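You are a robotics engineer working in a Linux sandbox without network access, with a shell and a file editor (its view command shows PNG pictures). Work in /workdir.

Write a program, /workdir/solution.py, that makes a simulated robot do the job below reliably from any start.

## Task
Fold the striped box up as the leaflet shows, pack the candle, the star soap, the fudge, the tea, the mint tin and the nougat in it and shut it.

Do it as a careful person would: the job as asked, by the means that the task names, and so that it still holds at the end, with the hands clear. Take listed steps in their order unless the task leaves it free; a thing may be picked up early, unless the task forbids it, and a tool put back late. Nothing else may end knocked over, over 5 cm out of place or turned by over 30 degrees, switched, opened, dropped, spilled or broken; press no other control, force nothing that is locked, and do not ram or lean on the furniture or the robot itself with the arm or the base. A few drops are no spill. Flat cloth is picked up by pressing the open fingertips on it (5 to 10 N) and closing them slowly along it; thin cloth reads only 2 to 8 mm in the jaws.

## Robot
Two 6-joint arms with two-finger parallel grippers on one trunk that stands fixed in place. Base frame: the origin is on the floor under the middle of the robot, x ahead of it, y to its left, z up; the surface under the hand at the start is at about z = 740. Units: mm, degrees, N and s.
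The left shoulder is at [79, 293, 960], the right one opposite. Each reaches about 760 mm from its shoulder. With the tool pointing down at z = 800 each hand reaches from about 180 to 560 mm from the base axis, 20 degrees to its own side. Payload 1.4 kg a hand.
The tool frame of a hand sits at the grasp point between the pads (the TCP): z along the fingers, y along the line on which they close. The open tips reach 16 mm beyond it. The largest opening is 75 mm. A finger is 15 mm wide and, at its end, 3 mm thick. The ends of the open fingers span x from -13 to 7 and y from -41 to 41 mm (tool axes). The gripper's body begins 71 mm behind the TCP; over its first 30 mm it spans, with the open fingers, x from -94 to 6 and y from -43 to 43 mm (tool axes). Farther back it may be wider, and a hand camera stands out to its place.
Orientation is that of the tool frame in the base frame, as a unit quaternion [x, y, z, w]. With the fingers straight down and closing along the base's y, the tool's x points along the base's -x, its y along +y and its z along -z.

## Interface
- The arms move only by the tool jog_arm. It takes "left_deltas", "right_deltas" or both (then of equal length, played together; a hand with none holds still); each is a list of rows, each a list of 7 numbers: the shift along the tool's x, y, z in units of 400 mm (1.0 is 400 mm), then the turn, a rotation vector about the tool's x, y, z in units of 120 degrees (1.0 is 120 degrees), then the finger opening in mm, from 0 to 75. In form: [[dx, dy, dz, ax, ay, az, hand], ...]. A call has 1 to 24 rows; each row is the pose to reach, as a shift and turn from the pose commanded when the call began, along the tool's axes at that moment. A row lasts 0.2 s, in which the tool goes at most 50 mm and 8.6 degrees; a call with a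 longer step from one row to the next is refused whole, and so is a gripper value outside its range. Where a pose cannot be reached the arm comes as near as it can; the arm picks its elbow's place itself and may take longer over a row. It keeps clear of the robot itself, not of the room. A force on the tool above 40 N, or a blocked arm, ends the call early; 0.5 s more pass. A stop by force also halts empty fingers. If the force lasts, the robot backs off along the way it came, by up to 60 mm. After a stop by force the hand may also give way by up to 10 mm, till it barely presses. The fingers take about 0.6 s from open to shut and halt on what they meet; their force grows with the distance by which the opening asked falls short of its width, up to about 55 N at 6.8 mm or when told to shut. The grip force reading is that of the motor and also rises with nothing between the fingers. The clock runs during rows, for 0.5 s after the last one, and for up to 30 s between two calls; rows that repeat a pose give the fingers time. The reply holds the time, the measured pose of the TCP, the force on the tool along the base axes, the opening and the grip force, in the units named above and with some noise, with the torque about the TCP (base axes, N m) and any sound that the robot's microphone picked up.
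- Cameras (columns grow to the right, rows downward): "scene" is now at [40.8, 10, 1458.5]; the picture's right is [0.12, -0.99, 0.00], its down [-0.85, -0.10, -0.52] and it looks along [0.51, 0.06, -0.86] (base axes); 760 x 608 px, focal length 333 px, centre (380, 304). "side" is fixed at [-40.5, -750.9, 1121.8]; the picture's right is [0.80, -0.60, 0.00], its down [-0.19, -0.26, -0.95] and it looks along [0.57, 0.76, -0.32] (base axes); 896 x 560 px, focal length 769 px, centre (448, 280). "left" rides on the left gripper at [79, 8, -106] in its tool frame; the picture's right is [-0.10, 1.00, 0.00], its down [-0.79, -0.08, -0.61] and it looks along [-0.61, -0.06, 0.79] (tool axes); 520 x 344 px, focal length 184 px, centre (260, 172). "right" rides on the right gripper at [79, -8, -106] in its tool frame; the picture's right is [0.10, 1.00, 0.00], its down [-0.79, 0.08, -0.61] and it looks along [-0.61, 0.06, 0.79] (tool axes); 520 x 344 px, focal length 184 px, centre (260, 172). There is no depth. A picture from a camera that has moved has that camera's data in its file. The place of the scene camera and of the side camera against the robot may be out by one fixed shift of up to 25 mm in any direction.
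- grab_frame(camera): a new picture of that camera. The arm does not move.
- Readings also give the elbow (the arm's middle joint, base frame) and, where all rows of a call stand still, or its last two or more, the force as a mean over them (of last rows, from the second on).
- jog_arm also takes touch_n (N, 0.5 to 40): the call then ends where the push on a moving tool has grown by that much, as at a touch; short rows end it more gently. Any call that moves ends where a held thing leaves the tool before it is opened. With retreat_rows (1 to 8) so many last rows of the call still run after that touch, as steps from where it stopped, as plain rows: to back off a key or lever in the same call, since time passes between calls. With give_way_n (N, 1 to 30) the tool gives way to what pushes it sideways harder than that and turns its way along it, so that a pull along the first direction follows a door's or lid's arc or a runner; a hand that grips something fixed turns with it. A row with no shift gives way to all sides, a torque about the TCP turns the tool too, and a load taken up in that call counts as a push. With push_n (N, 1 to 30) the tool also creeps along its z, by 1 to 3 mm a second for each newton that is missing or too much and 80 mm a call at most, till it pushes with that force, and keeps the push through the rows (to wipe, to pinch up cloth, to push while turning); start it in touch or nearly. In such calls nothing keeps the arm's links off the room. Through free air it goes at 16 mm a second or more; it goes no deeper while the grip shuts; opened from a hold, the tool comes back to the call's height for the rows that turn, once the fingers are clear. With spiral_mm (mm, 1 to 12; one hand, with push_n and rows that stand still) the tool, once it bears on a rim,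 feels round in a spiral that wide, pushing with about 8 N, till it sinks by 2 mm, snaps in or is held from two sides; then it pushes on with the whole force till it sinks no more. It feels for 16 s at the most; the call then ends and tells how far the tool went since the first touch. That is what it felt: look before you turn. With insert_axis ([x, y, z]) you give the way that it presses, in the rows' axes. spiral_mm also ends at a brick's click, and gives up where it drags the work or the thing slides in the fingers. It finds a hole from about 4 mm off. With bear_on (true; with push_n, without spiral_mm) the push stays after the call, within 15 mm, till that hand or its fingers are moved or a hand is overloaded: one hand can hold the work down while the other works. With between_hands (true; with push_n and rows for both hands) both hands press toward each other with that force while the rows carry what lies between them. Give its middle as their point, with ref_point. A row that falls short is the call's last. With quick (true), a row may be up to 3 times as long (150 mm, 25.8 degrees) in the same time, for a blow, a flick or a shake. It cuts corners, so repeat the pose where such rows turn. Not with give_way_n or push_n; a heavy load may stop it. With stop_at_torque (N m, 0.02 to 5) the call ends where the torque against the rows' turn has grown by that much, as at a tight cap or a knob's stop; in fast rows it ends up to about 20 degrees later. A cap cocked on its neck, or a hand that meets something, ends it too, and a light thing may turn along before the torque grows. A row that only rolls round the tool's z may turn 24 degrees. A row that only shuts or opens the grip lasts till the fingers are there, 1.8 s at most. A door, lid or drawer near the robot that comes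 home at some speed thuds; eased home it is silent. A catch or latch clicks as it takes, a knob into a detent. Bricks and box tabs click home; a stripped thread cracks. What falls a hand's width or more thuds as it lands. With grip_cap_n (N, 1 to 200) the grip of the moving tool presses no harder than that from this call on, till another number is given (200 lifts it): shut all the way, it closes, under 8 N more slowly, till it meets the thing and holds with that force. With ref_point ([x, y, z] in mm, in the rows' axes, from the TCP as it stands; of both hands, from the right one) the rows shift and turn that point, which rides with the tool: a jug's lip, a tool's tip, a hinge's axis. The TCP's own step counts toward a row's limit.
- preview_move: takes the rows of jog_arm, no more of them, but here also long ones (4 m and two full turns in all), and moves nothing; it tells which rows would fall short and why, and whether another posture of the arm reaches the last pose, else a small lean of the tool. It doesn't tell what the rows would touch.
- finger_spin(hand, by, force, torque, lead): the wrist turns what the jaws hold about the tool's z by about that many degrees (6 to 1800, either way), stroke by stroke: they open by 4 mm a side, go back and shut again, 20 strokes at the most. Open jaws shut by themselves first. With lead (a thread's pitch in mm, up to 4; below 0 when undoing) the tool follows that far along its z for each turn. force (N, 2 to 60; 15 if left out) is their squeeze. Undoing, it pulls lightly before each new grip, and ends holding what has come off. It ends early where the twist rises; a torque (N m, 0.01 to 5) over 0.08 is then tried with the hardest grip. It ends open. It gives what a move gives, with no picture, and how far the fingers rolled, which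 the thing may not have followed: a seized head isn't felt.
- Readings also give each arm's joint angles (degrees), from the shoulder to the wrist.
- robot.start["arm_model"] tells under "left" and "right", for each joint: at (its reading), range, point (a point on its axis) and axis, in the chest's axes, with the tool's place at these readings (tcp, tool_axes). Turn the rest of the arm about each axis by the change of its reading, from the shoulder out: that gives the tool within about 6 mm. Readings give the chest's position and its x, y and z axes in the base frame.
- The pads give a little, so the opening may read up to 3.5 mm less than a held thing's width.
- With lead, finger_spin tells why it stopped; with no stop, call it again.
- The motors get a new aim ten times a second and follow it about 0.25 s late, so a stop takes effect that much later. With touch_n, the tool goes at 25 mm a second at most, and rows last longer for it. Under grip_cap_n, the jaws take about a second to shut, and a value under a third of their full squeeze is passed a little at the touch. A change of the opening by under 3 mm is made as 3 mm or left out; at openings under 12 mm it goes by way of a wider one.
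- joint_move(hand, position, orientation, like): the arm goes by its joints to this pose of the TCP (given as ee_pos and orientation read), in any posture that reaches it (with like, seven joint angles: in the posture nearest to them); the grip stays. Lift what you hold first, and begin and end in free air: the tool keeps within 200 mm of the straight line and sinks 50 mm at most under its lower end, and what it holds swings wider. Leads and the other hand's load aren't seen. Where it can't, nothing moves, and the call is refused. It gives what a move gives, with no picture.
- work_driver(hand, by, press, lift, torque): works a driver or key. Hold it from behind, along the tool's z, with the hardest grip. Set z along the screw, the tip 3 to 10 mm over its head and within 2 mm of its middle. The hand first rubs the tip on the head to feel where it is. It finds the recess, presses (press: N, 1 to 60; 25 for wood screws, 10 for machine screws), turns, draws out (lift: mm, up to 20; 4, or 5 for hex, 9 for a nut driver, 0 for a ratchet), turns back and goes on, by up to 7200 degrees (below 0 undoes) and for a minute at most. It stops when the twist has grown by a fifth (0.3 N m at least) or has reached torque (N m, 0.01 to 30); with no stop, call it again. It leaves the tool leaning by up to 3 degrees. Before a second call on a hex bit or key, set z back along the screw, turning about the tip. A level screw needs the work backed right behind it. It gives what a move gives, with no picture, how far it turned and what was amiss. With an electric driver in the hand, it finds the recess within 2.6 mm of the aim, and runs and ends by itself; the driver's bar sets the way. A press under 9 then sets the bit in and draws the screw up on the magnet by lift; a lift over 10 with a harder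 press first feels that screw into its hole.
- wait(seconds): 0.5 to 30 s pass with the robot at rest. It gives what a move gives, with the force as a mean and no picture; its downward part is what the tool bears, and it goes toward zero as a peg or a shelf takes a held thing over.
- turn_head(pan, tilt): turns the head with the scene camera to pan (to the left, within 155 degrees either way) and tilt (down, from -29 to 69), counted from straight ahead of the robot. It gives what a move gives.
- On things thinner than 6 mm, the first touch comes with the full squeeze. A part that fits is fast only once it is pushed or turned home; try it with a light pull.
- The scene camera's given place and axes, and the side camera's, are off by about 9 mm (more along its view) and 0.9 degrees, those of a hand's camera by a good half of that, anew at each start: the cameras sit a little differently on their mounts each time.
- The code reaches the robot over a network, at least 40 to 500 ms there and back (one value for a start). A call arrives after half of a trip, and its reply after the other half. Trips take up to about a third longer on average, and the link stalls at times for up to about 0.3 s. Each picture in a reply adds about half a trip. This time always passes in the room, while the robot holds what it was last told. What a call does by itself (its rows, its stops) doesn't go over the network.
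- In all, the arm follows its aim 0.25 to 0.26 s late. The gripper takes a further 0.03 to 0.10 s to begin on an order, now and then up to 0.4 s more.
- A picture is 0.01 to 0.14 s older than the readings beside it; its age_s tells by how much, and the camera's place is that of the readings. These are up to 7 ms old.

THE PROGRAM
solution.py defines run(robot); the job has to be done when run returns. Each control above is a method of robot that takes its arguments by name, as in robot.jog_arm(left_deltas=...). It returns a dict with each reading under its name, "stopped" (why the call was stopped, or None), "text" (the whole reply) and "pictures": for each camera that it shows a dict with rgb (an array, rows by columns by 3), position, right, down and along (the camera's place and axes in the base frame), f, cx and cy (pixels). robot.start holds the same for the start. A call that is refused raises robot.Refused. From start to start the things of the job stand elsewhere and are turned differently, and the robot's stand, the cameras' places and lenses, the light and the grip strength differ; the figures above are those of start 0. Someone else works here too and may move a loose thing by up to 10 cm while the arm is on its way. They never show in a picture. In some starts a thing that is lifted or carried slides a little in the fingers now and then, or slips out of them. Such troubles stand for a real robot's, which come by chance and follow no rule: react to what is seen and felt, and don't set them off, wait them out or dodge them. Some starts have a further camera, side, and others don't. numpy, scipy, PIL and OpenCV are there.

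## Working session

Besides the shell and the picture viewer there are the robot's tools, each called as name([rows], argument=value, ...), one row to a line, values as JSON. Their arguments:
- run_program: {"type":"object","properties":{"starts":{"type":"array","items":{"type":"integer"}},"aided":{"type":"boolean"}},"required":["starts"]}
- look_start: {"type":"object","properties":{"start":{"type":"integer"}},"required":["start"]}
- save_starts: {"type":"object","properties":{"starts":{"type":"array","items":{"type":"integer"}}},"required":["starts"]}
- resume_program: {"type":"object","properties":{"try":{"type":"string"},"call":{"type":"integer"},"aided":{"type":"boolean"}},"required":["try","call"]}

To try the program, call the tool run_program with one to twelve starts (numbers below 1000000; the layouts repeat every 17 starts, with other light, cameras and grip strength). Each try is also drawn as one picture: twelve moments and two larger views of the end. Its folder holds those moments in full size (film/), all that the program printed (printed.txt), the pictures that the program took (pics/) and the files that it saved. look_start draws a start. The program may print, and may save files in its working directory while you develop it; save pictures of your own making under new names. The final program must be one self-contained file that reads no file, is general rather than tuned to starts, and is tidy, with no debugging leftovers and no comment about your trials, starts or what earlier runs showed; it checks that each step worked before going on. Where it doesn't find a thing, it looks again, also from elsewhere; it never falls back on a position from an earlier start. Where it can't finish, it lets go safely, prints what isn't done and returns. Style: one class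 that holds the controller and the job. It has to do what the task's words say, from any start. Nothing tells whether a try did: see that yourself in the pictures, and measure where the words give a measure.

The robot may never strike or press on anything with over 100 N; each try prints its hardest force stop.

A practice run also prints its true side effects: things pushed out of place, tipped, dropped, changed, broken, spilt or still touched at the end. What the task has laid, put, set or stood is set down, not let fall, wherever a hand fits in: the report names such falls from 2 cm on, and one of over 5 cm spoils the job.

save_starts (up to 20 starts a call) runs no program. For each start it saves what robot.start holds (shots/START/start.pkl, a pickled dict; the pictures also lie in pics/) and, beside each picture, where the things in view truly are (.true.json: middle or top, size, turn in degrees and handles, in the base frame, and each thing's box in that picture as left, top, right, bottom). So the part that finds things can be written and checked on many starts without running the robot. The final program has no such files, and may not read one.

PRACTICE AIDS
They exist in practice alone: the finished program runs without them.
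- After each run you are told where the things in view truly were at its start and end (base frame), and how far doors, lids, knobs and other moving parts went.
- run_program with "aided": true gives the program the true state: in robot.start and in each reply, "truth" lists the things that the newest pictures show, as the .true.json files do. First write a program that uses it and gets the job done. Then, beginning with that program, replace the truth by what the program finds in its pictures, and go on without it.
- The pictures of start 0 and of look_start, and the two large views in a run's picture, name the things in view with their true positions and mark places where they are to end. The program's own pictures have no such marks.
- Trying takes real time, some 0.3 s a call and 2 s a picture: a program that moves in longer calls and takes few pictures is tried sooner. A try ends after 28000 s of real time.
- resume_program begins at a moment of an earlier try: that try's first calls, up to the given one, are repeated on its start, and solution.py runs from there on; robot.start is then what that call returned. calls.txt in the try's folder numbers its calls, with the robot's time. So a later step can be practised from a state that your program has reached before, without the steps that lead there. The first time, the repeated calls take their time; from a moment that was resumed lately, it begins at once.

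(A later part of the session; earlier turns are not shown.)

```bash
cd /workdir/dev; sed -n 1,290p setup.py
```

```text
from sight import *
from itertools import product
from scipy.ndimage import distance_transform_edt
from scipy.sparse import coo_matrix
from scipy.sparse.csgraph import dijkstra
from scipy.spatial import KDTree

# Balls that fill a hand, and where each hand waits.
BALLS = np.array([(-5, 0, 8, 13), (-12, 0, -30, 24), (-26, 0, -72, 39), (-59, 0, -80, 49), (80, 0, -120, 26),
                  (35, 0, -128, 12), (-48, 0, -130, 36)], float)
PARKED = {"left": (280, 280, 980), "right": (250, -520, 980)}
# Where the right hand's camera overlooks the table, as place and stance.
OVERLOOKS = [((235, -180, 1015), (180, 16, 28)), ((235, -340, 1015), (180, 14, 0))]
# The chart of the table.
MAP_CORNER, MAP_SIZE, MAP_CELL = np.array([0, -800]), (900, 1500), 3
# In the frame of the box: the middle of the blank, the points that it stands on, and which way its ends lie.
MIDDLE = np.array([0.0, 60.0, 0.0])
FEET = [(u, v, 0) for u in (-65, 65) for v in (-60, 60)]
SIGN = {"near": 1, "far": -1, "front": -1, "back": 1}


def towards(degrees):
    return np.array([cos(degrees), sin(degrees), 0])


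def wrap(degrees):
    return (degrees + 180) % 360 - 180


def stance(camera, lean=0, way=0):
    """Fingers down with the camera at a heading, then leaned so that the fingers point towards another heading."""
    return rot(towards(way - 90), lean) @ aim(-UP, towards(camera))


def tipped(degrees):
    """Tips the box forward over the foot of its front wall."""
    return about([0, -70.25, 0], U, degrees)


def cheapest_ways(toll, start, spacing):
    """For each cell of a grid of tolls: the least cost of getting there from the start, and the cell before it."""
    cells, links = np.arange(toll.size).reshape(toll.shape), []
    for step in list(product((-1, 0, 1), repeat=3))[:13]:
        a, b = (cells[tuple(slice(max(way * k, 0), n + min(way * k, 0)) for k, n in zip(step, toll.shape))].ravel() for way in (1, -1))
        links.append((np.linalg.norm(np.multiply(step, spacing)) * (toll.flat[a] + toll.flat[b]) / 2, a, b))
    costs, a, b = map(np.concatenate, zip(*links))
    return dijkstra(coo_matrix((costs, (a, b)), (toll.size,) * 2), False, start, True)


class Setup(Sight):
    def __init__(self, robot):
        super().__init__(robot)
        self.free = self.clear = np.full((1, 1), 999.0)
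        self.edge = self.board = None
        self.allowance = 0
        self.treats = {}

    # Free moves

    def hull(self, h, q, width=40):
        """The middles of the balls that outline an arm at these joint angles."""
        C, joints, axes = self.chain(h, q)
        link = lambda j, x, z: pose(joints[..., j, :], np.stack([x, cross(z, x), z], -1))
        neck, forearm = (link(j, axes[..., j, :], unit(joints[..., j, :] - joints[..., j - 1, :])) for j in (4, 3))
        links = C, C @ pose(V * width / 2), C @ pose(-V * width / 2), neck, forearm
        return np.concatenate([apply(T, np.array(balls)[:, :3]) for T, balls in zip(links, HULL)], -2)

    def body_gap(self, points, radii=0):
        """How far the nearest of the points, or of balls round them, is from the robot's base plate and shoulders."""
        plate = np.linalg.norm(np.maximum(points[..., ::2] - (164, 868), 0), axis=-1)
        axis = self.arm["left"]["base"] + UP * np.minimum(points[..., 2:] - 960, 17)
        shoulder = np.linalg.norm(abs(points) - axis, axis=-1) - 65
        return (np.minimum(plate, shoulder) - radii).min(-1)

    def reachable(self, h, T, margin=3, width=75):
        """Whether a hand can take a pose, and press if it is on the table, clear of the robot and the leaflet."""
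        C, q = self.command(h, T, -20 * UP * (apply(T, TIP)[..., 2:] < TABLE + 5))
        balls = self.hull(h, q, width)
        mast = np.linalg.norm(apply(C, self.arm[h]["wrist"])[..., :2], axis=-1)
        room = self.room(balls - 0.5 * (balls[..., 2:] - TABLE) * U, self.clear, HULL_RADII)
        free = (self.body_gap(balls, HULL_RADII) > margin + 2 + self.caution["body"]) & (mast > 180)
        return (self.margin(h, q) > margin) & free & (room > margin - 3)

    def gap(self, left, right, widths=(40, 40)):
        """The room between the arms with the hands at these poses: as they truly stand, and as the robot reckons."""
        gaps = []
        for joints, margin in (self.solve, 3), (lambda h, T: self.command(h, T)[1], 5):
            a, b = (self.hull(h, joints(h, T), width) for h, T, width in zip(HANDS, (left, right), widths))
            squares = dot(a, a) + np.swapaxes(dot(b, b), -1, -2) - 2 * a @ np.swapaxes(b, -1, -2)
            gaps.append((np.sqrt(abs(squares)) - HULL_RADII[:, None] - HULL_RADII).min((-1, -2)) - margin)
        return np.minimum(*gaps) - self.caution["other arm"]

    def gap_at(self, h, T, width=0):
        """The room between the arms if one hand goes to a pose, and opens this far."""
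        hands, widths = {**self.goal, h: T}, {**self.grip, h: max(self.grip[h], width)}
        return self.gap(*map(hands.get, HANDS), [*map(widths.get, HANDS)])

    def card_cloud(self):
        return KDTree(np.zeros((1, 3)) if self.box is None else apply(self.box, self.card_points((1, 0.7, 0.4))))

    def leeway(self, h, T, card, width=0):
        """How far a hand at this pose is from the card and from the other arm."""
        radii = BALLS[:, 3] + (BALLS[:, 2] > -30) * max(self.grip[h], width) * 0.3
        return np.minimum((card.query(apply(T, BALLS[:, :3]))[0] - radii).min(-1), self.gap_at(h, T, width))

    def swing(self, h, T, grip=None, rest=1):
        """Takes a hand to a true pose by its joints, bending the way till it goes round the box and the other arm."""
        card, width = self.card_cloud(), grip or 0
        ends = [(apply(end, TIP), self.leeway(h, end, card, width) - 3) for end in (self.goal[h], T)]
        floor = min(TABLE + 65, ends[0][0][2] - 10, ends[1][0][2] - 10)
        chance, share = np.random.default_rng(0), np.linspace(0, 1, 31)[:, None]
        trials = np.linspace(self.solve(h, self.goal[h]), self.solve(h, T), 31)[None]
        for spread in np.tile((4, 9, 20), 14):
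            paths = self.chain(h, trials)[0]
            tips = apply(paths, TIP)
            wanted = np.min([least + 0.2 * np.linalg.norm(tips - end, axis=-1) for end, least in ends], 0).clip(max=20)
            lack = np.max([wanted - self.leeway(h, paths, card, width), floor - tips[..., 2], 40 * ~self.reachable(h, paths, 1, max(self.grip[h], width))], 0)[:, 1:-1]
            strides = abs(np.diff(trials, axis=1)).max(-1)
            best = (np.square(lack).sum(1) + 0.1 * np.square(strides).sum(1)).argmin()
            if lack[best].max() < 2:
                break
            bumps = np.sin(np.pi * share ** chance.uniform(0.45, 1, (12, 1, 1)))
            trials = trials[best] + np.r_[[0 * share], bumps, bumps[:, ::-1]] * chance.normal(0, spread, (25, 1, 6))
        if lack[best].max() > 2: self.say("tight swing", h, -lack[best].max(), ends[0][1], ends[1][1])
        stops = np.nonzero(np.diff(np.r_[0, np.cumsum(strides[best]) // 6][:-1]))[0] + 1
        self.move(h, [*paths[best, stops], T], grip, step=47, turn=8.3, rest=rest)

    def rise(self, h, height, **options):
        lift = TABLE + height - apply(self.goal[h], TIP)[2]
        if lift > 1:
            self.move(h, pose(UP * lift) @ self.goal[h], **options)

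    def park(self, h):
        if np.linalg.norm(self.goal[h][:3, 3] - PARKED[h]) > 60:
            self.rise(h, 85)
            self.swing(h, pose(PARKED[h], DOWN), rest=0)

    def clear_hands(self):
        for h in HANDS:
            self.park(h)

    def go(self, h, path, **options):
        """A move in the frame of the box."""
        return self.move(h, [self.box @ T for T in ([path] if isinstance(path, np.ndarray) else path)], **options)

    def here(self, h):
        return inv(self.box) @ self.goal[h]

    def tip(self, h):
        return apply(self.hand(h), TIP)

    def approach(self, h, T, height=85, grip=None):
        """Brings a hand high over a pose that is given in the frame of the box."""
        self.rise(h, height)
        self.swing(h, self.box @ pose(UP * max(height - apply(T, TIP)[2], 0)) @ T, grip=grip)

    def press(self, h, T, force, **options):
        """Sets the fingertips down with a force, correcting the height by how far the hand really sinks."""
        self.move(h, T, step=15)
        for _ in range(9):
            self.move(h, T, force=-UP * force, rest=1, **options)
            gap = max(self.tip(h)[2] - apply(T, TIP)[2] + 0.15 * force, (self.force(h)[2] - force - 7) / 2.3)
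            if abs(gap) < 1.2:
                break
            T = pose(UP * gap) @ T
        return T

    def hold_down(self, h, T, force, height=85):
        self.approach(h, T, height, grip=0)
        return self.press(h, self.box @ T, force)

    def let_up(self, h, height=85):
        self.move(h, [self.hand(h), pose(UP * 8) @ self.hand(h)], force=[self.load[h] * UP, 0 * UP])
        self.rise(h, height)

    def withdraw(self, h, height=85):
        """After a stop: draws the hand back along its fingers while it opens, and takes it up."""
        self.move(h, self.goal[h] @ pose([0, 0, -30]), grip=[min(self.grip[h] + 20, 75)], step=6, grip_cap_n=200)
        self.rise(h, height)

    def back_off(self, h):
        """Takes a hand a little way up, to where it has most room."""
        shifts = 45 * unit([(x, y, 1) for x, y in product((0, -1, 1, -3, 3), repeat=2)])
        ends = pose(shifts) @ self.goal[h]
        room = np.minimum(self.gap_at(h, ends), 30) + 20 * self.reachable(h, ends, 0, self.grip[h])
        self.move(h, ends[(room + 0.2 * shifts[:, 2]).argmax()])

    def grasp(self, name, spot, fingers, camera, angles=(), tilt=0):
        """The pose that pinches a panel at a spot; spot and directions are those of the flat blank."""
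        T = frames({**self.angles, **dict(angles)})[name]
        return T @ place([*spot, 0], rot("z", tilt) @ aim(fingers, camera), (-3.5, 0, 16))

    def pinch(self, h, T, height=85, opening=40, force=25):
        """Brings the open fingers down along themselves over a panel, and shuts them on it."""
        before = T @ pose([0, 0, -30])
        self.approach(h, before, height, grip=opening)
        self.go(h, [before, T], step=15, rest=1)
        self.go(h, T, grip=0, rest=4, grip_cap_n=force)
        self.rep("pinched", h)
        self.check_card(h)

    def check_card(self, h):
        if not 0.4 < self.state[h + "_width"] < 9 or self.state[h + "_grasp_force"] < 4:
            raise Trouble(f"the {h} hand has no hold on the card")

    def release(self, h, height=85, opening=20):
        self.move(h, self.goal[h], grip=opening, rest=2, grip_cap_n=200)
        self.move(h, self.goal[h] @ pose([0, 0, -30]), step=15)
        self.rise(h, height, rest=1)

    # Finding the box

    def overviews(self):
        """Lists of pictures of the whole table: from the head, and at last from the right hand."""
        self.clear_hands()
        for pan, tilt in (-10, 60), (-25, 55), (10, 55):
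            if abs(np.subtract(self.state["head pan, tilt"], (pan, tilt))).max() > 2:
                self.call("turn_head", pan=pan, tilt=tilt)
            yield [self.look("scene")]
        views = []
        for spot, turn in OVERLOOKS:
            self.swing("right", place(spot, stance(*turn)), grip=75, rest=2)
            views.append(self.look("right"))
        self.park("right")
        yield views

    def survey(self):
        """Finds the flat blank and charts the table, and leaves both arms out of the way."""
        for views in self.overviews():
            for view in views:
                if fit := self.find_card(view):
                    self.box = level(self.camera(view) @ inv(fit["C"]))
                    self.stands.append(self.box)
                    self.note_sighting(view, fit)
                    self.chart(sorted(views, key=lambda other: other is view))
                    return
        raise Trouble("the flat box wasn't found")

    def holds_front(self):
        _, v, z = apply(self.here("left"), TIP)
        return 3 < self.state["left_width"] < 12 and abs(v + 67) < 25 and z < 50

    def locate(self, h, free=None, loose=12, states=(), least=0.6):
        """Updates the box's place, and the free angles, from a picture; states are further guesses at the angles."""
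        view = self.look(h)
        C = inv(self.box) @ self.camera(view)
        pivot = apply(inv(self.box), self.tip(h)) * [1, 1, 0] if h in HANDS else np.zeros(3)
        flat = self.box[2, 2] > 0.99
        spread = (loose, loose, 1, 0.3, 0.3, loose / 4) if flat else (loose,) * 3 + (loose / 3,) * 3
        asked, free = free or {}, {name: 3 for name, angle in self.angles.items() if abs(angle) > 4} | (free or {})
        states = states or [{name: self.angles[name] + way * doubt} for name, doubt in asked.items() if doubt > 7 for way in (-1, 1)]
        guesses = [self.angles] + [self.angles | state for state in states]
        fits = [self.fit(view, C, angles, spread, free, pivot, (22, 14, 9, 6, 4, 3, 3)) for angles in guesses]
        for enough, radius, turn in (0.85, 48, 9), (0.72, 128, 30):
            if flat and not self.holds_front() and max(fit["share"] * (fit["count"] > 24) for fit in fits) < enough:
                farther = [self.fit(view, self.search(view, C, angles, radius, turn), angles, spread, free, pivot) for angles in guesses]
                fits += [fit for fit in farther if fit["share"] > (0.78 if h in HANDS else 0.6)]
        fit = max(fits, key=lambda fit: fit["count"] * fit["share"] ** 2 + 3 * (fit["guess"] is self.angles))
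        moved = C @ inv(fit["C"])
        self.say("  see", h, f"{fit['share']:.2f}", fit["count"], apply(moved, pivot) - pivot, f"{heading(moved[:3, 0]):.1f}",
                 *(f"{self.short(k)} {self.angles[k]:.0f}>{fit['angles'][k]:.0f}~{fit['sigma'][k]:.0f}({self.tang().get(k, 999):.0f})" for k in asked))
        if fit["share"] < least or fit["count"] < 25:
            return None
        self.box = level(self.box @ moved) if flat else self.box @ moved
        self.angles = {name: fit["angles" if fit["sigma"].get(name, 0) < 5 else "guess"][name] for name in self.angles}
        return fit

    def calibrate(self, posts):
        """Looks at the flat blank from several hand poses; the arms' readings are some degrees off until then."""
        for _ in range(3):
            kept, tips, errors = len(self.sightings), len(self.tips), self.errors
            for h, x, y, z, *turn in posts:
                T = place([x, y, TABLE + z], stance(*turn))
                if self.reachable(h, T):
                    self.sight_from(h, T)
            before = self.box
            self.survey()
            self.say("calibrated", len(self.sightings) - kept - 1, "of", len(posts), (inv(before) @ self.box)[:2, 3], self.errors[:6], self.errors[12:18])
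            if steps(before, self.box, 12, 3) == 1:
                return
            del self.sightings[kept:-1], self.tips[tips:]
            self.adopt(errors)
            self.adjust()
        raise Trouble("the flat box doesn't lie still")

    def sight_from(self, h, T):
        self.park(HANDS[h == "left"])
        self.swing(h, T, grip=75, rest=2)
        view = self.look(h)
        known = any(hand == h for hand, *_ in self.tips)
```

```bash
cd /workdir/dev; sed -n 290,560p setup.py
```

```text
        known = any(hand == h for hand, *_ in self.tips)
        C = self.search(view, inv(self.box) @ self.camera(view), {}, 48 if known else 96, 6 if known else 12)
        fit = self.fit(view, C, {}, (30, 30, 20, 5, 5, 5), reaches=(20, 14, 9, 6, 4, 3, 3))
        if fit["share"] > 0.8 and fit["count"] > 50:
            self.note_fingertips(view)
            self.note_sighting(view, fit)
            self.adjust()

    def find_box(self, states=()):
        """With both arms out of the way, finds the box again, and its angles near one of these states."""
        self.clear_hands()
        names = [name for state in states for name in state]
        fit = self.locate("scene", dict.fromkeys(names, 15), 15, states)
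        if not fit or fit["share"] < 0.72:
            view = self.look("scene")
            if elsewhere := self.find_card(view):
                self.box = level(self.camera(view) @ inv(elsewhere["C"]))
                fit = self.locate("scene", dict.fromkeys(names, 15), 15, states)
        if fit and not names:
            return
        card = self.card_cloud()
        views = [place([u, v, z], stance(camera, lean, 90)) for z, lean in ((130, 0), (140, 25), (190, 0))
                 for camera in (0, 60, -60, 130, -130) for u, v in ((30, 0), (90, 60), (-30, 60), (30, -90))]
        views = [T for T in views if self.leeway("right", self.box @ T, card, 75) > 35 and self.way("right", [[T]])]
        if views:
            self.approach("right", max(views, key=lambda T: self.shown(T, states or [{}])), grip=75)
            doubts = {name: 2 + 1.5 * fit["sigma"][name] if fit else 15 for name in names}
            doubtful = [state for state in states if min(map(doubts.get, state)) > 9]
            fit = self.locate("right", doubts, 12, doubtful) or fit
        if not fit:
            raise Trouble("the box wasn't found")

    def shown(self, T, states):
        """How much of the outline the right hand's camera sees from a pose; the states' panels count most."""
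        seen = [self.silhouette(self.optics["right"], T @ self.mount["right"], self.angles | state) for state in states]
        return sum((np.isin(names, list(state)) + 0.1) @ (pixels[:, 1] < 200)
                   for state, (names, _, pixels, *_) in zip(states, seen))

    def find_again(self, states=()):
        if any(abs(angle) > 10 for angle in self.angles.values()):
            self.find_box(states)
        else:
            self.survey()

    # Room on the table

    def chart(self, views):
        """Maps the table's front edge, and the distance from all that is on it (free) or all but the board (clear).

        Where several views show a spot, the last one counts."""
        chroma, lit = 0, False
        for view in views:
            colour, shown = (self.from_above(view, image, MAP_CORNER, MAP_SIZE, scale=MAP_CELL) for image in (view["chroma"], self.beside_arms(view)))
            chroma, lit = np.where(shown[..., None] > 0.5, colour, chroma), lit | (shown > 0.5)
        table = opened((np.linalg.norm(chroma, axis=2) < 0.06) & lit, 1)
        card, board = np.zeros_like(table), np.zeros_like(table)
        for *_, outline in PANELS.values():
            cv2.fillPoly(card, [self.cells(apply(self.box, np.c_[outline, np.zeros(len(outline))]))[:, ::-1]], 1)
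        taken = ((table == 0) & (cv2.dilate(card, disc(4)) == 0) & lit).astype(np.uint8)
        wood = (chroma[..., 0] - chroma[..., 1] > 0.2) & lit
        columns = np.arange(*self.cells([(0, -600), (0, 400)])[:, 1])
        first = table.argmax(0)[columns]
        bare = (first > 0) & (cv2.dilate(card, disc(7))[first, columns] == 0)
        self.edge = MAP_CORNER[0] + MAP_CELL * np.percentile(first[bare], 20)
        for mask in taken, wood:
            mask[:self.cells([(self.edge + 12, 0)])[0, 0]] = 0
        self.board = self.find_board(wood)
        cv2.fillPoly(board, [self.cells(self.board)[:, ::-1]], 1)
        taken = closed(opened(taken, 2), 4) & (1 - cv2.dilate(board, disc(9)))
        self.free, self.clear = (MAP_CELL * np.float32(distance_transform_edt(1 - mask) - distance_transform_edt(mask)) for mask in (taken | board, taken))

    def beside_arms(self, view):
        """Where a picture is lit and shows neither arm."""
        C, lit = self.camera(view), view["lit"].copy()
        for h in HANDS:
            joints = self.chain(h, view["joints"][h])[1]
            for point in np.linspace(joints[:-1], joints[1:], 12).reshape(-1, 3):
                radius = 75 * view["f"] / max((point - C[:3, 3]) @ C[:3, 2], 100)
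                cv2.circle(lit, project(view, C, point).astype(int), int(radius), 0, -1)
        return lit

    @staticmethod
    def find_board(wood):
        """The corners of the board that the treats lie on."""
        boxes = [cv2.minAreaRect(outline) for outline in outlines(closed(opened(wood, 1), 3))]
        if not boxes:
            raise Trouble("the board wasn't found")
        best = min(boxes, key=lambda box: np.linalg.norm(np.sort(box[1]) * MAP_CELL - (145, 245)))
        return MAP_CORNER + MAP_CELL * cv2.boxPoints(best)[:, ::-1]

    @staticmethod
    def cells(points):
        return np.round((np.asarray(points)[..., :2] - MAP_CORNER) / MAP_CELL).astype(np.int32)

    def room(self, points, chart, radii=0):
        """How far the nearest of the points, or of balls round them, is from what a chart shows."""
        cells = np.clip(self.cells(points), 0, np.array(chart.shape) - 1)
        return (chart[cells[..., 0], cells[..., 1]] - radii).min(-1) + self.allowance

    def card_points(self, shares=(1,)):
        """Points of the box as it is folded now, at these shares of the way from each panel's middle to its rim."""
        names, points = RIM[0][::3], RIM[1][::3]
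        middle = lambda name: np.r_[np.mean(PANELS[name][3], 0), 0]
        return np.concatenate([apply(T, share * points[names == name] + (1 - share) * middle(name))
                               for name, T in frames(self.angles).items() for share in shares if name in names])

    def box_room(self, stands):
        """How far the box is from other things and from the robot at these stands, which are all tipped alike.

        Its high parts pass over the board; its flat ones under the robot's base plate, till the lid is to be lifted."""
        points = self.card_points()
        height, rooms = apply(stands[0], points)[:, 2] - TABLE, []
        raised = (height > 15) | (self.angles["near back ear"] > 45)
        for part in np.array_split(stands, len(stands) // 2000 + 1):
            moved = apply(part, points)
            room = np.minimum(self.room(moved[:, height < 38], self.free), self.room(moved, self.clear))
            rooms.append(np.minimum(room, self.body_gap(moved[:, raised] + 4 * U)) if raised.any() else room)
        return np.concatenate(rooms)

    # Moving the box

    def choose(self, stands, h, paths, beside=None, margin=2):
        """For each stand of the box, the first of these ways that a hand can go, beside the other at a pose; or -1."""
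        choice = np.full(len(stands), -1)
        for i, path in enumerate(paths):
            heights = [apply(T, TIP)[2] for T in (path[0], path[-1])]
            above = [pose(UP * (85 - z)) @ T if z < 70 else T @ pose([0, 0, -40]) for T, z in zip((path[0], path[-1]), heights)]
            good = np.nonzero(choice < 0)[0]
            for T in path[::-3] + path[:1] + above:
                good = good[self.reachable(h, stands[good] @ T, margin)]
                if beside is not None:
                    good = good[self.gap(*(stands[good] @ (T if hand == h else beside) for hand in HANDS)) > margin - 2]
            choice[good] = i
        return choice

    def way(self, h, paths, beside=None):
        """The first of these ways, given in the frame of the box, that the hand can go now; or None."""
        choice, = self.choose(self.box[None], h, paths, beside)
        return None if choice < 0 else paths[choice]

    def ways_here(self, needs, pads):
        """One way for each need, if the box stands well for them all; else None."""
        if apply(self.box, pads)[:, 0].min() > self.edge and self.box_room(self.box[None])[0] > 1:
            found = [self.way(*need) for need in needs]
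            return None if any(path is None for path in found) else found

    def route(self, needs, pads, hold, turn=180, tilt=0, wish=None):
        """Stands that take the box, in a hand's hold and clear of other things, to a good place for the needs."""
        middle, yaws = apply(self.box, MIDDLE), heading(self.box[:3, 0]) + np.arange(-turn, turn + 1, 10)
        counts = [np.arange(min(low - at, 0) // 10 - 1, max(high - at, 0) // 10 + 2) for at, low, high in zip(middle, (250, -420), (550, -30))]
        spots = np.stack(np.meshgrid(middle[0] + 10 * counts[0], middle[1] + 10 * counts[1], TABLE, indexing="ij"), -1)
        grid = pose(spots, np.array([rot("z", yaw) for yaw in yaws])) @ pose(-MIDDLE) @ tipped(tilt)
        shape, stands = grid.shape[:3], grid.reshape(-1, 4, 4)
        start = np.ravel_multi_index((*(int(-count[0]) for count in counts), turn // 10), shape)
        room, places = self.box_room(stands), apply(stands, MIDDLE)
        held = room > min(room[start], 0) - 10
        held[held] = self.choose(stands[held], *hold) >= 0
        toll = 1 + 2 * np.maximum(10 - room, 0) + 60 * ~held + np.maximum(self.edge + 30 - places[:, 0], 0)
        cost, before = cheapest_ways(toll.reshape(shape), start, (10, 10, 20))
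        good = held & (room > 4) & (apply(stands, pads)[..., 0].min(1) > self.edge + 3)
        for need in needs:
            good[good] = self.choose(stands[good], *need, margin=3) >= 0
        if not good.any():
            raise Cramped("there is no place for the box where the hands can work on it")
        slack = distance_transform_edt(good.reshape(shape), (10, 10, 15)).ravel()
        cost += 14 * np.maximum(25 - slack, 0) + abs(wrap(atan(stands[:, 1, 0], stands[:, 0, 0]) - 180))
        if wish is not None:
            cost += 3 * np.linalg.norm(places[:, :2] - wish, axis=1)
        cost[start] += 100
        cells = [np.where(good, cost, np.inf).argmin()]
        while cells[0] != start:
            cells.insert(0, before[cells[0]])
        self.say("route", middle[:2], yaws[turn // 10], places[cells[-1], :2], heading(stands[cells[-1], :3, 0]), "n", good.sum(), "slack", slack[cells[-1]], "toll", toll[cells].max(), len(cells))
        return stands[cells]

    def side_holds(self, coming=None):
        """The right hand's holds on the sides that are up, and on one that is about to be."""
        ends = [end for end in ("near", "far") if self.angles[end + " side"] > 50 or end == coming]
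        return [[self.grasp(end + " side", (SIGN[end] * 126, 0), -SIGN[end] * U, camera * V, {end + " side": max(self.angles[end + " side"], 60) + lead})]
                for lead in (0, 12, 24) for end in ends for camera in (1, -1)]

    def bring(self, needs, pads=(), wish=None):
        """Sees to it that the box stands where the hands can go their ways, and returns one way for each need.

        A need is a hand with ways to choose from; pads are points of the box that have to be over the table."""
        pads = np.array([*FEET, *pads])
        for count in range(7):
            settled = count > 2 or wish is None or np.linalg.norm(apply(self.box, MIDDLE)[:2] - wish) < 25
            if settled and (found := self.ways_here(needs, pads)):
                return found
            holds = self.side_holds()
            if not holds:
                wish = self.slide(needs, pads, wish, min(18 + 4 * count, 26))
            elif self.angles["front"] < 20 and self.choose(self.box[None], "right", holds, margin=3)[0] < 0:
                self.slide([("right", holds)], FEET)
            else:
                self.carry(holds, self.route(needs, pads, ("right", holds)))
        raise Trouble("the box couldn't be brought to its place")

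    def longest_hold(self, holds, stands):
        """The right hand's hold that takes the box farthest along these stands, and the stands that it does for."""
        counts = [np.r_[self.choose(stands, "right", [hold], margin=0), -1].argmin() for hold in holds]
        if max(counts) < min(len(stands), 2):
            raise Trouble("the box is out of reach")
        return holds[np.argmax(counts)][0], stands[:max(counts)]

    def slide(self, needs, pads, wish=None, most=18):
        """Slides the blank with a fingertip, harder where the board lies on its edge, and returns where it is bound."""
        reach = heading(self.box[:3, 3] - self.arm["right"]["base"]) - heading(self.box[:3, 0])
        holds = [[place([*spot, CARD], stance(reach + camera, lean, reach))] for lean in (0, 15, 28, 40)
                 for spot in ((0, 50), (50, 50), (-50, 50), (0, 150), (0, -40)) for camera in (180, 90, 270)
                 if apply(self.box, [*spot, 0])[0] > self.edge + 30]
        route = self.route(needs, pads, ("right", holds), 0, 0, wish)
        T, stands = self.longest_hold(holds, route)
        outline = self.board.astype(np.float32)
        under = max(cv2.pointPolygonTest(outline, tuple(point[:2]), True) for point in apply(self.box, self.card_points())) > -6
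        force = most if under else 14
        self.park("left")
        if under:
            self.pin_board()
        T = inv(self.box) @ self.hold_down("right", T, force, 60)
        for i in range(1, len(stands), 3):
            pull = force * (0.4 * unit(stands[i, :3, 3] - stands[i - 1, :3, 3]) - UP)
            self.move("right", stands[i:i + 3] @ T, force=[pull] * len(stands[i:i + 3]), rest=1)
            self.rep("sliding")
            T = pose(UP * np.clip((self.force("right")[2] - force) / 4, -1, 3)) @ T
        self.let_up("right", 60)
        if under:
            self.let_up("left")
        self.find_again()
        return apply(route[-1], MIDDLE)[:2]

    def pin_board(self):
        """Holds the board down between two treats, at the end that is farthest from the blank under its edge."""
        self.park("right")
        known, middle = self.note_treats("scene"), self.board.mean(0)
        end = max((self.board + np.roll(self.board, 1, 0)) / 2, key=lambda end: np.linalg.norm(end - middle) + 0.1 * np.linalg.norm(end - self.box[:2, 3]))
        along = heading(end - middle)
        spot = np.r_[end, TABLE + BOARD] - 24 * towards(along)
        outward = heading(spot - self.arm["left"]["base"])
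        T = self.way("left", [[inv(self.box) @ place(spot, stance(along + turn, lean, outward), (-3.5, 0, 16))] for lean in (0, 10, 20, 30) for turn in (0, 180)])
        if not T:
            raise Trouble("the board can't be held")
        self.approach("left", T[0], 70, grip=0)
        shifts = [find.foot - known[name].foot for name, find in self.note_treats("left").items() if name in known]
        self.say("pin", spot, shifts)
        self.press("left", pose(np.median(shifts or [0 * UP], 0) * [1, 1, 0]) @ self.box @ T[0], 10)
        self.rep("pinned", "left")

    def carry(self, holds, stands):
        """Pinches an upright side and takes the box as far along the stands as that one hold allows."""
        T, stands = self.longest_hold(holds, stands)
        self.park("left")
        self.pinch("right", T, opening=50)
        self.move("right", stands @ T, rest=2)
        self.box = stands[-1]
        self.release("right", 100)
        self.locate("right", loose=10)
```

```bash
cd /workdir/dev; cat fold.py; cat dev2.py; cat S
```

```text
from setup import *


# How far short of a panel's edge the fingers are told to shut while they pry it up.
BITE = 12
# How the front wall may stand: flat, raised more or less, rolled and sprung back, or shut.
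FRONT_STATES = [dict(front=front, top=top, inner=inner) for front, top, inner in ((0, 0, 42), (32, 3, 42), (54, 2, 30), (52, 30, 76), (90, 90, 90))]


# Poses to calibrate from, as hand, x, y, height and stance: high over the table, and low over the blank's usual place.
HIGH_POSTS = [("right", 330, -380, 170, 270), ("right", 300, -260, 150, 180), ("right", 340, -140, 130, 100),
              ("left", 320, 60, 170, 90, 10, 270), ("left", 300, 0, 140, 170, 20, 300),
              ("left", 400, -40, 130, 60, 25, 315)]
LOW_POSTS = [("left", 330, -110, 80, 40, 38, 305), ("left", 420, -60, 80, 215, 38, 315), ("left", 400, 90, 170, 100),
             ("left", 330, -90, 90, 125, 18, 305), ("right", 380, -120, 80, 180, 30, 90),
             ("right", 280, -150, 70, 95, 25, 180), ("right", 420, -220, 70, 270, 35, 0),
             ("right", 360, -380, 80, 180, 25, 270), ("right", 290, -300, 70, 270, 20, 180),
             ("right", 430, -260, 60, 100)]


def rest_angle(folded):
    """A crease keeps about this much of the angle that it was folded to."""
    return 0.65 * max(folded - 13, 0)


class Fold(Setup):
    # Sides and front

    def follow(self, h, path, grips=None, pushes=None, limit=12):
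        """Goes along poses in the box's frame, pushing harder wherever the soft arm has been held back."""
        extra = np.zeros(3)
        for i, T in enumerate(path):
            push = self.box[:3, :3] @ pushes[i] if pushes else 0
            self.go(h, T, grip=grips and grips[i:i + 1], force=push + extra, step=7)
            _, points, axes = self.chain(h, self.solve(h, self.goal[h]))
            goal = apply(self.goal[h], TIP)
            levers = np.cross(axes, goal - points)
            give = levers.T @ (levers / STIFFNESS[:, None]) / 1000
            extra = extra + 0.6 * np.linalg.solve(give + 0.5 * np.eye(3), goal - self.tip(h))
            extra *= limit / max(np.linalg.norm(extra), limit)

    def stroke(self, h, crease, out, length, R, start, most=None, roll=42):
        """One fingertip stands on the card while the other finger takes a panel's edge up.

        A low panel is pried up by rolling the hand; a steeper one is then pushed over, to the angle given."""
        axis = np.cross(out, UP)
        inset = min(67 - length * cos(start), 60)
        foot = crease - out * inset + UP * CARD
        hand = lambda lean, width: about(foot, axis, lean) @ place(foot + out * width / 2, R)

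        def span(lean, angle):
            """How far apart the fingertips are with the hand at a lean and the panel at an angle."""
            if angle - lean < 90:
                return inset * cos(lean) + length * cos(angle - lean)
            return inset * sin(angle) / sin(angle - lean)

        def stuck(lean):
            """The panel's angle while its edge stays on the fingertip."""
            sine = min(sin(start) + inset / length * sin(lean), max(sin(70), sin(start)))
            return lean + np.degrees(np.arcsin(sine))

        width, flat, force = span(0, start), start < 6, 24 if start < 40 else 14
        down = about(foot + out * width / 2, axis, -2 * flat) @ hand(0, width) @ pose([0, 0, 0.7 * flat])
        ready = down if flat else hand(0, 73)
        self.go(h, [pose(UP * 70) @ ready, pose(UP * (length * sin(start) + 12)) @ ready], grip=75, grip_cap_n=200)
        lift = first = inv(self.box) @ self.press(h, self.box @ ready, 0.7 * force) @ inv(ready)
        if flat:
            self.go(h, lift @ down, force=-UP * 7, grip=width, rest=3, grip_cap_n=20)
        squeeze = 8 if start >= 40 else 5 if flat or most else 3.5
        self.go(h, lift @ down, force=-UP * force, grip=width - (BITE if start < 40 else 2), rest=4 if start < 40 else 1, grip_cap_n=squeeze)
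        turns = [(lean, stuck(lean)) for lean in np.arange(3, (18 if most else roll) + 1, 3)]
        bite = [(BITE + lean / 14) * (start < 40) for lean, _ in turns]
        if most:
            upright = turns[-1][0], max(turns[-1][1], 92)
            turns += [*np.linspace(turns[-1], upright, 6)[1:], *np.linspace(upright, (roll, most), 9)[1:]]
            bite += [0] * 13
        widths = [span(*step) for step in turns]
        path, grips = [hand(lean, w) for (lean, _), w in zip(turns, widths)], list(np.subtract(widths, bite))
        count = len(turns) - 8 * bool(most)
        pushes = [self.box[:3, :3] @ (out * sin(lean / 3) - UP * cos(lean / 3)) * np.interp(lean, (12, 42), (force, 0.85 * force)) for lean, _ in turns]
        for i in range(0, count, 4):
            part = slice(i, min(i + 4, count))
            self.go(h, [lift @ T for T in path[part]], force=pushes[part], grip=grips[part], rest=1 if most or part.stop < count else 8)
            lift = pose(UP * np.clip((self.force(h)[2] + self.load[h][2] + 2) / 3.5, -2.5, 2.5)) @ lift
        if most:
            self.go(h, [lift @ T for T in path[count:]], force=[-UP * 14] * 8, grip=widths[count:], rest=1, grip_cap_n=20)
        self.rep(f"stroke {start:.0f} {most}", h)
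        lift = max(lift, first, key=lambda T: T[2, 3])
        self.go(h, [lift @ T for T in path[-2::-2] + [hand(0, 73)]], force=-UP * 4, grip=[min(w + 8, 75) for w in widths[-2::-2]] + [75], grip_cap_n=200)
        self.go(h, [lift @ pose(UP * 5) @ hand(0, 73), pose(UP * 70) @ hand(0, 73)], force=[0 * UP] * 2)

    @staticmethod
    def stroke_ways(crease, out, cameras):
        """The outermost poses of the strokes on a panel, for each way of turning the hand."""
        extremes = (15, 36, 0), (15, 25, 42), (60, 10, 42), (60, 10, 42), (60, 36, 0)
        return [[about(crease - out * inset, np.cross(out, UP), roll)
                 @ place(crease + out * (reach - inset), aim(-UP, camera)) for inset, reach, roll in extremes]
                for camera in cameras]

    def pry(self, name, crease, out, length, cameras, wanted, most, roll, later=()):
        """Strokes a panel up till it stays at the wanted angle; the last stroke takes it to the angle most."""
        for count in range(10):
            before = self.box
            way, *_ = self.bring([("right", self.stroke_ways(crease, out, cameras)), *later], [crease + out * (length * cos(self.angles[name]) + 8)])
            lookout = place(crease + UP * 85, way[0][:3, :3])
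            if not count or before is not self.box:
                self.approach("right", lookout, grip=75)
                self.locate("right", {name: 8})
            start = self.angles[name]
            if start > wanted:
                return
            last = start > 27
            try:
                self.stroke("right", crease, out, length, way[0][:3, :3], start, *((most, roll) if last else ()))
            except Trouble:
                self.withdraw("right")
            self.go("right", lookout, grip=75, force=0 * UP, rest=1)
            self.angles[name] = max(rest_angle(most - 10), start) if last else start + 12
            self.locate("right", {name: 15})
            if self.angles[name] > wanted:
                return
        raise Trouble(f"the {name} didn't come up")

    def first_side(self):
        """The side that lies away from the robot is the easier one to begin with."""
        return "near" if self.box[:3, 0] @ [2, 1, 0] > 0 else "far"

    def raise_sides(self):
        self.park("left")
        for end in sorted(("near", "far"), key=lambda end: end != self.first_side()):
            if self.angles[end + " side"] <= 54:
                self.pry(end + " side", U * SIGN[end] * 91, U * SIGN[end], 52, (V, -V), 54, 130, 42, [("right", self.side_holds(end))])

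    def push_ways(self, end):
        """A fingertip's ways from outside a raised side, round its crease, till it lies well over the base."""
        out, start = SIGN[end] * U, self.angles[end + " side"]
        arc = [(38 * cos(angle), 38 * sin(angle)) for angle in (70, 90, 110, 130, 143, 151)]
        spots = [(52 * cos(start) + 14, 30), *arc]
        turns = [(0, lean, (7, 0, 16)) for lean in (0, 10, 20)] if end == "far" else [
            (camera, lean, (0, -3 * sin(camera), 16)) for lean in (22, 12, 4) for camera in (90, 270)]
        return [[place(out * (91 + u) + UP * (z + CARD), stance(camera, lean * share, 180), tip) for (u, z), share in zip(spots, (1, 1, 1, 0.7, 0.4, 0.4, 0.4))]
                for camera, lean, tip in turns]

    def set_sides(self, least=81):
        """The left hand holds the blank down, the right one folds each side over far enough that it stays upright."""
        holds = [[place([0, v, CARD], stance(0, lean, 90))] for v, lean in ((-105, 35), (-140, 40))]
        for _ in range(3):
            ends = [end for end in ("near", "far") if self.angles[end + " side"] < least]
            if not ends:
                return
            hold, *paths = self.bring([("left", holds)] + [("right", self.push_ways(end), holds[0][0]) for end in ends])
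            self.approach("right", paths[0][0], grip=0)
            self.hold_down("left", hold[0], 18)
            for end, path in zip(ends, paths):
                self.approach("right", path[0], grip=0)
                self.locate("right", {end + " side": 5}, 6)
                self.go("right", path[0], step=20)
                self.follow("right", path[1:] + path[-1:] * 2, pushes=[-UP * push for push in (0, 0, 0, 2, 3, 4, 4, 4)])
                self.go("right", path[-1], force=self.load["right"], rest=8)
                self.rep("pushed over")
                self.go("right", path[-2:1:-1], force=[0 * UP] * 4, step=12)
                self.angles.update({end + " side": 86, end + " front ear": -10, end + " back ear": -10})
                self.approach("right", place(U * SIGN[end] * 30, stance(heading(path[0][:3, 0]))), grip=75)
                self.locate("right", {end + " side": 8, end + " front ear": 6, end + " back ear": 6}, 6)
            self.let_up("left")
        raise Trouble("the sides don't stay up")

    def twist_panel(self, name, path, most, height=75):
        """Pinches a panel's end, turns it round its crease and lets it set."""
        start, rest = self.angles[name], rest_angle(most)
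        self.pinch("right", path[0], height, 60)
        self.angles[name] = (start + rest) / 2
        self.go("right", path[1:], rest=10)
        self.rep("twisted " + name)
        self.check_card("right")
        back = min(int((len(path) - 1) * (most - rest) / (most - start)), len(path) - 1)
        self.go("right", path[::-1][1:back + 1])
        self.angles[name] = rest
        self.release("right", height + 15)

    def check_ear(self, name):
        """An ear that catches turns the whole box instead."""
        before = self.box
        if not self.locate("right", {name: 12}, 8) or steps(before, self.box, 30, 15) > 1 or self.angles[name] < 72:
            self.angles[name] = min(self.angles[name], 45)
            raise Trouble(f"the {name} didn't stay folded")

    def ear_ways(self, end, row, most):
        name, s = f"{end} {row} ear", SIGN[end]
        spot = s * (126 if row == "front" else 129), SIGN[row] * 106
        return [[self.grasp(name, spot, -s * U, -s * SIGN[row] * V, {name: turn, end + " side": side}) for turn in np.linspace(self.angles[name] + lead, most, 20)]
                for side in (89, 99, 80) for lead in (0, 10, 20)]

    def fold_front_ear(self, end):
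        """The left hand holds the box by the inner wall meanwhile."""
        name = end + " front ear"
        self.set_sides(72)
        if self.angles[name] > 72:
            return
        holds = [[self.grasp("inner", (-68, -160), V, U, dict(inner=42), tilt)] for tilt in (0, 8)]
        hold, path = self.bring([("left", holds), ("right", self.ear_ways(end, "front", 153), holds[0][0])])
        aside = place([SIGN[end] * 50, 90, 0], stance(0))
        self.approach("right", aside, 95)
        self.pinch("left", hold[0])
        self.go("left", hold[0], force=-UP * 3)
        self.twist_panel(name, path, 153)
        self.approach("right", aside, 95)
        self.release("left")
        self.check_ear(name)

    def bend_inner_wall(self):
        """Takes the inner wall off the table, so that it can be pinched."""
        self.park("left")
        self.pry("inner", np.array([40, -126.4, 0]), -V, 50.4, (U,), 40, 105, 24)

    def roll_course(self):
        """Where the left hand's inner fingertip goes, how the hand leans, how far it is open and how it pushes.

        It pushes the front wall up to the ears, takes the inner wall over them and ends astride both."""
        polar = lambda radius, angle: radius * np.array([cos(angle), sin(angle)])
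        stages = [(34, 50, 22, 0), (44, 55, 22, 0), (54, 60, 22, 20), (65, 63, 20, 40), (74, 65, 16, 46),
                  (80, 68, 12, 46), (80, 80, 8, 46), (80, 92, 4, 46), (80, 104, 0, 42), (80, 116, 0, 36),
                  (81, 128, 0, 31), (83, 140, 0, 25), (86, 152, 0, 19), (89, 164, 0, 14)]
        course = [(polar(55, front) + polar(27, front + bend), lean, width,
                   np.array([0, sin(front + bend) * (bend < 100), cos(front + bend)]) * np.interp(front + bend, (90, 160), (0, 3.5)))
                  for front, bend, lean, width in stages]
        if self.angles["top"] + self.angles["inner"] < 80:
            return [((74, 52), 22, 0, 0 * UP)] + course
        return [((8, 82), 45, 70, 0 * UP), ((-15, 80), 45, 70, V), ((-37, 79), 45, 70, 2 * V), ((-26, 58), 30, 46, 2 * V - UP)] + course[-5:]

    def roll_way(self):
        return [place([52, -69.5 - out, up], rot("y", 22) @ stance(0, lean, 90), (0, -width / 2 - 1.5, 16)) for (out, up), lean, width, _ in self.roll_course()]

    @staticmethod
    def base_holds():
        return [[place([u, 15, CARD], stance(0, 32, 270))] for u in (40, 0)]

    def hold_base(self, T):
        self.park("left")
        self.approach("right", T, grip=75)
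        self.locate("right", {}, 8)
        self.hold_down("right", T, 22)

    def raise_front_wall(self):
        """The left hand lifts the front wall by the inner one, while the right hand holds the base down."""
        if self.angles["front"] > 20:
            return
        lifts = [[self.grasp("inner", (0, -160), V, U, dict(front=front, top=0, inner=55 - 0.45 * front), tilt) for front in np.linspace(0, 68, 13)] for tilt in (0, 12, 22)]
        hold, lift = self.bring([("right", self.base_holds()), ("left", lifts, self.base_holds()[0][0])])
        self.hold_base(hold[0])
        self.pinch("left", lift[0], force=14)
        self.go("left", lift[1:], step=8, rest=10)
        self.rep("lifted", "left")
        self.angles.update(front=34, top=5, inner=45)
        self.check_card("left")
        self.go("left", lift[-2:6:-1], step=8)
        self.release("left", 110)
        self.let_up("right")

    def roll_inner_wall(self):
        """The left hand rolls the inner wall over the ears, while the right one holds the base down."""
        self.raise_front_wall()
        roll, (*_, widths, pushes) = self.roll_way(), zip(*self.roll_course())
        _, hold, _ = self.bring([("left", [roll], self.base_holds()[0][0]), ("right", self.base_holds()), ("right", self.lock_ways(), roll[-1])])
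        self.hold_base(hold[0])
        self.approach("left", roll[0], 130, grip=widths[0])
        self.go("left", roll[0], step=20)
        self.angles.update(front=52, top=30, inner=76)
        self.follow("left", roll[1:], list(widths[1:]), pushes[1:])
        self.move("left", self.hand("left"), grip=0, rest=5, grip_cap_n=10)
        self.rep("squeezed", "left")
        if not 3 < self.state["left_width"] < 12:
            raise Trouble("the inner wall didn't come over the ears")
        self.angles.update(FRONT_STATES[-1])
        self.let_up("right", 80)

    def close_front(self):
        if self.clicks < 2:
            if self.angles["front"] < 80:
                self.roll_inner_wall()
            self.lock_front()
        self.park("right")
        if self.holds_front():
            self.release("left", 90, 50)
        locked = "near side", "far side", "near front ear", "far front ear"
        self.angles.update(FRONT_STATES[-1] | dict.fromkeys(locked, 90))
        self.find_box([dict.fromkeys(("near back ear", "far back ear"), -5)])

    @staticmethod
    def lock_ways(v=-67):
        return [[place([-60, v - 2, 52], stance(*turn), (-2.5, 0, 16))] for turn in ((80, 20, 300), (60, 15, 270), (60, 30, 270))]

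    def lock_front(self):
        """The left hand squeezes the walls together and the right one presses on their top, till both tabs click."""
        self.hold_front()
        for shift in 0, -3, 2:
            ways = self.lock_ways((apply(inv(self.box), self.tip("left"))[1] - 67.5) / 2 + shift)
            T, = self.way("right", ways, self.here("left")) or self.tow(*ways)
            self.approach("right", T, 80, grip=0)
            self.go("right", pose(UP * 10) @ T, rest=1)
            self.go("right", [T, T], force=[-UP * 8, -UP * 20], rest=2)
            for force, opening in (26, 10), (31, 14):
                if self.clicks >= 2 or self.tip("right")[2] < TABLE + 40:
                    break
                allowed = self.load["right"] @ -UP + 35 - self.force("right")[2]
                self.go("right", T, force=-UP * min(force, allowed), rest=1)
                self.rep("pressing")
                self.move("left", self.goal["left"], grip=opening, rest=2, grip_cap_n=200)
                self.rep("opened", "left")
                for squeeze in 7, 40:
                    self.move("left", self.goal["left"], grip=0, rest=5, grip_cap_n=squeeze)
                    self.rep(f"lock {self.clicks}", "left")
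            self.let_up("right", 80)
            if self.clicks >= 2:
                return
        raise Trouble("the front wall didn't lock")
import glob,pickle,os,sys,time,traceback
import numpy as np
from sight import *
np.set_printoptions(precision=1,suppress=True,linewidth=220)
TN={'right side':'near side','left side':'far side','right front ear':'near front ear','left front ear':'far front ear','right back ear':'near back ear','left back ear':'far back ear','front wall':'front','wall top':'top','inner wall':'inner','back wall':'back','lid':'lid','lid flap':'flap','right lid wing':'near wing','left lid wing':'far wing'}
SH=lambda k:''.join(w[0] for w in k.split()) if ' ' in k else k
def dev(Base):
  class Dev(Base):
    def __init__(s,robot,resume=None):
        s.log=[]; s.n=0; s.clicks=0; s.carrying=False; s.treats={}; s.truth={}; s.f=open('log.txt','a'); s.robot=robot; s.state=robot.start
        if resume: s.__dict__.update(pickle.load(open(glob.glob('/workdir/runs/%s/%s.state'%tuple(resume.split(':')))[0],'rb')))
        else: super().__init__(robot)
        s.caution={'body':0,'other arm':0}
        if not hasattr(s,'optics'): s.optics={}
        s.allowance=0
        s.upd(robot.start)
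    def keep(s,name):
        pickle.dump({k:v for k,v in s.__dict__.items() if k not in('robot','log','f','state')},open(f'{name}.state','wb'))
    def say(s,*a): print(f"{s.n} {s.state['t']:.0f}s",*[f'{x:.1f}' if isinstance(x,float) and abs(x)>=1.01 else x for x in a],file=s.f,flush=True)
    def upd(s,r):
        for t in r.get('truth',[]): s.truth[t['name'].replace('striped box ','')]=t
    def call(s,name,**k):
        try: r=super().call(name,**k)
        except s.robot.Refused as e: s.say('REFUSED',name,e); raise
        s.n+=1; s.upd(r)
        extra=[l for l in r['text'].split('\n') if not l.startswith(('left_','right_','chest','head','t:','taken','stops so far')) and 'joints allow' not in l]
        if extra: s.say('   #',str(extra)[:150])
        s.append(dict(name=name,n=s.n,pic=r.get('pictures'),state={a:b for a,b in s.state.items() if a not in('pictures','truth','text')},ang=s.tang(),box=s.box,angles=dict(s.angles),tb=s.truth.get('striped box')))
        return r
    def append(s,e):
        with open('steps.pkl','ab') as f: pickle.dump(e,f)
    def save(s): pickle.dump((s.log,{k:getattr(s,k,None) for k in ('offset','mount','head','tint','arm','free','clear','board','edge')}),open('log.pkl','wb'))
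    def snap(s,cam): s.look(cam)
    def lies(s,name):
        if name in s.truth:
            t=s.truth[name]; B=s.truth['striped box']; s.say("  lies",name, apply(inv(pose(B["centre"], rot("z", B["yaw"]))), t["centre"]), t["tilt"], s.tb())
    def short(s,k): return SH(k)
    def tang(s): return {TN.get(k,k):t['now'] for k,t in s.truth.items() if 'now' in t}
    def ta(s): return ' '.join(f'{SH(k)}={v:.0f}' for k,v in s.tang().items() if abs(v)>1.5)
    def tb(s):
        t=s.truth.get('striped box'); return t and f"[{t['centre'][0]:.0f} {t['centre'][1]:.0f} {t['centre'][2]-741:.0f} y{t['yaw']:.0f} t{t['tilt']}]"
    def rep(s,tag,h='right'):
        tip=apply(inv(s.box),s.tip(h)); G=apply(s.here(h),[0,0,16])
        s.say(tag,'tip',tip,'e',tip-G,'F',(s.box[:3,:3].T@s.force(h)).round(),'w',s.state[h+'_width'],s.state[h+'_grasp_force'],s.ta(),s.tb())
  return Dev
def runner(Base,job,resume=None):
    def run(robot):
        b=dev(Base)(robot,resume)
        try: job(b)
        except Exception: b.say(' | '.join(l.strip()[-110:] for l in traceback.format_exc().split('\n') if 'File' in l or l[:1].isalpha())[-520:])
        finally: b.save()
    return run

def agenda(lo=0,hi=99):
    def job(b):
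        for i,(what,step,panels) in enumerate(b.agenda()):
            if lo<=i<hi:
                if not b.attempt(step,panels): b.say('GAVE UP'); return
                b.keep(str(i+1)); b.say('DONE',what,b.ta(),b.tb())
    return job

def load(run):
    d=(glob.glob(f'/workdir/runs/{run}')+glob.glob(f'/workdir/runs/{run}*'))[0]; log,extra=pickle.load(open(d+'/log.pkl','rb'))
    if os.path.exists(d+'/steps.pkl'):
        with open(d+'/steps.pkl','rb') as f:
            while f.peek(1): log.append(pickle.load(f))
    return log,extra
#!/bin/bash
# summary of runs: troubles, stops and the last line
for d in /workdir/runs/$1*; do echo "== $(basename $d) strokes $(grep -c ' stroke ' $d/log.txt) brings $(grep -c ' bring ' $d/log.txt)"
 (grep -E "TROUBLE|REFUSED|Trouble|Error|  # " $d/log.txt | grep -v -E "held thing left|heard: click" | head -${2:-6}; grep DONE $d/log.txt | tail -1) | sort -n -s -k1,1 | sed -E 's/ +/ /g; s/\[ /[/g; s/File "[^"]*\/([a-z0-9]+).py", line/\1/g; s/Traceback .most recent call last.: //' | cut -c1-${3:-190}; done
```

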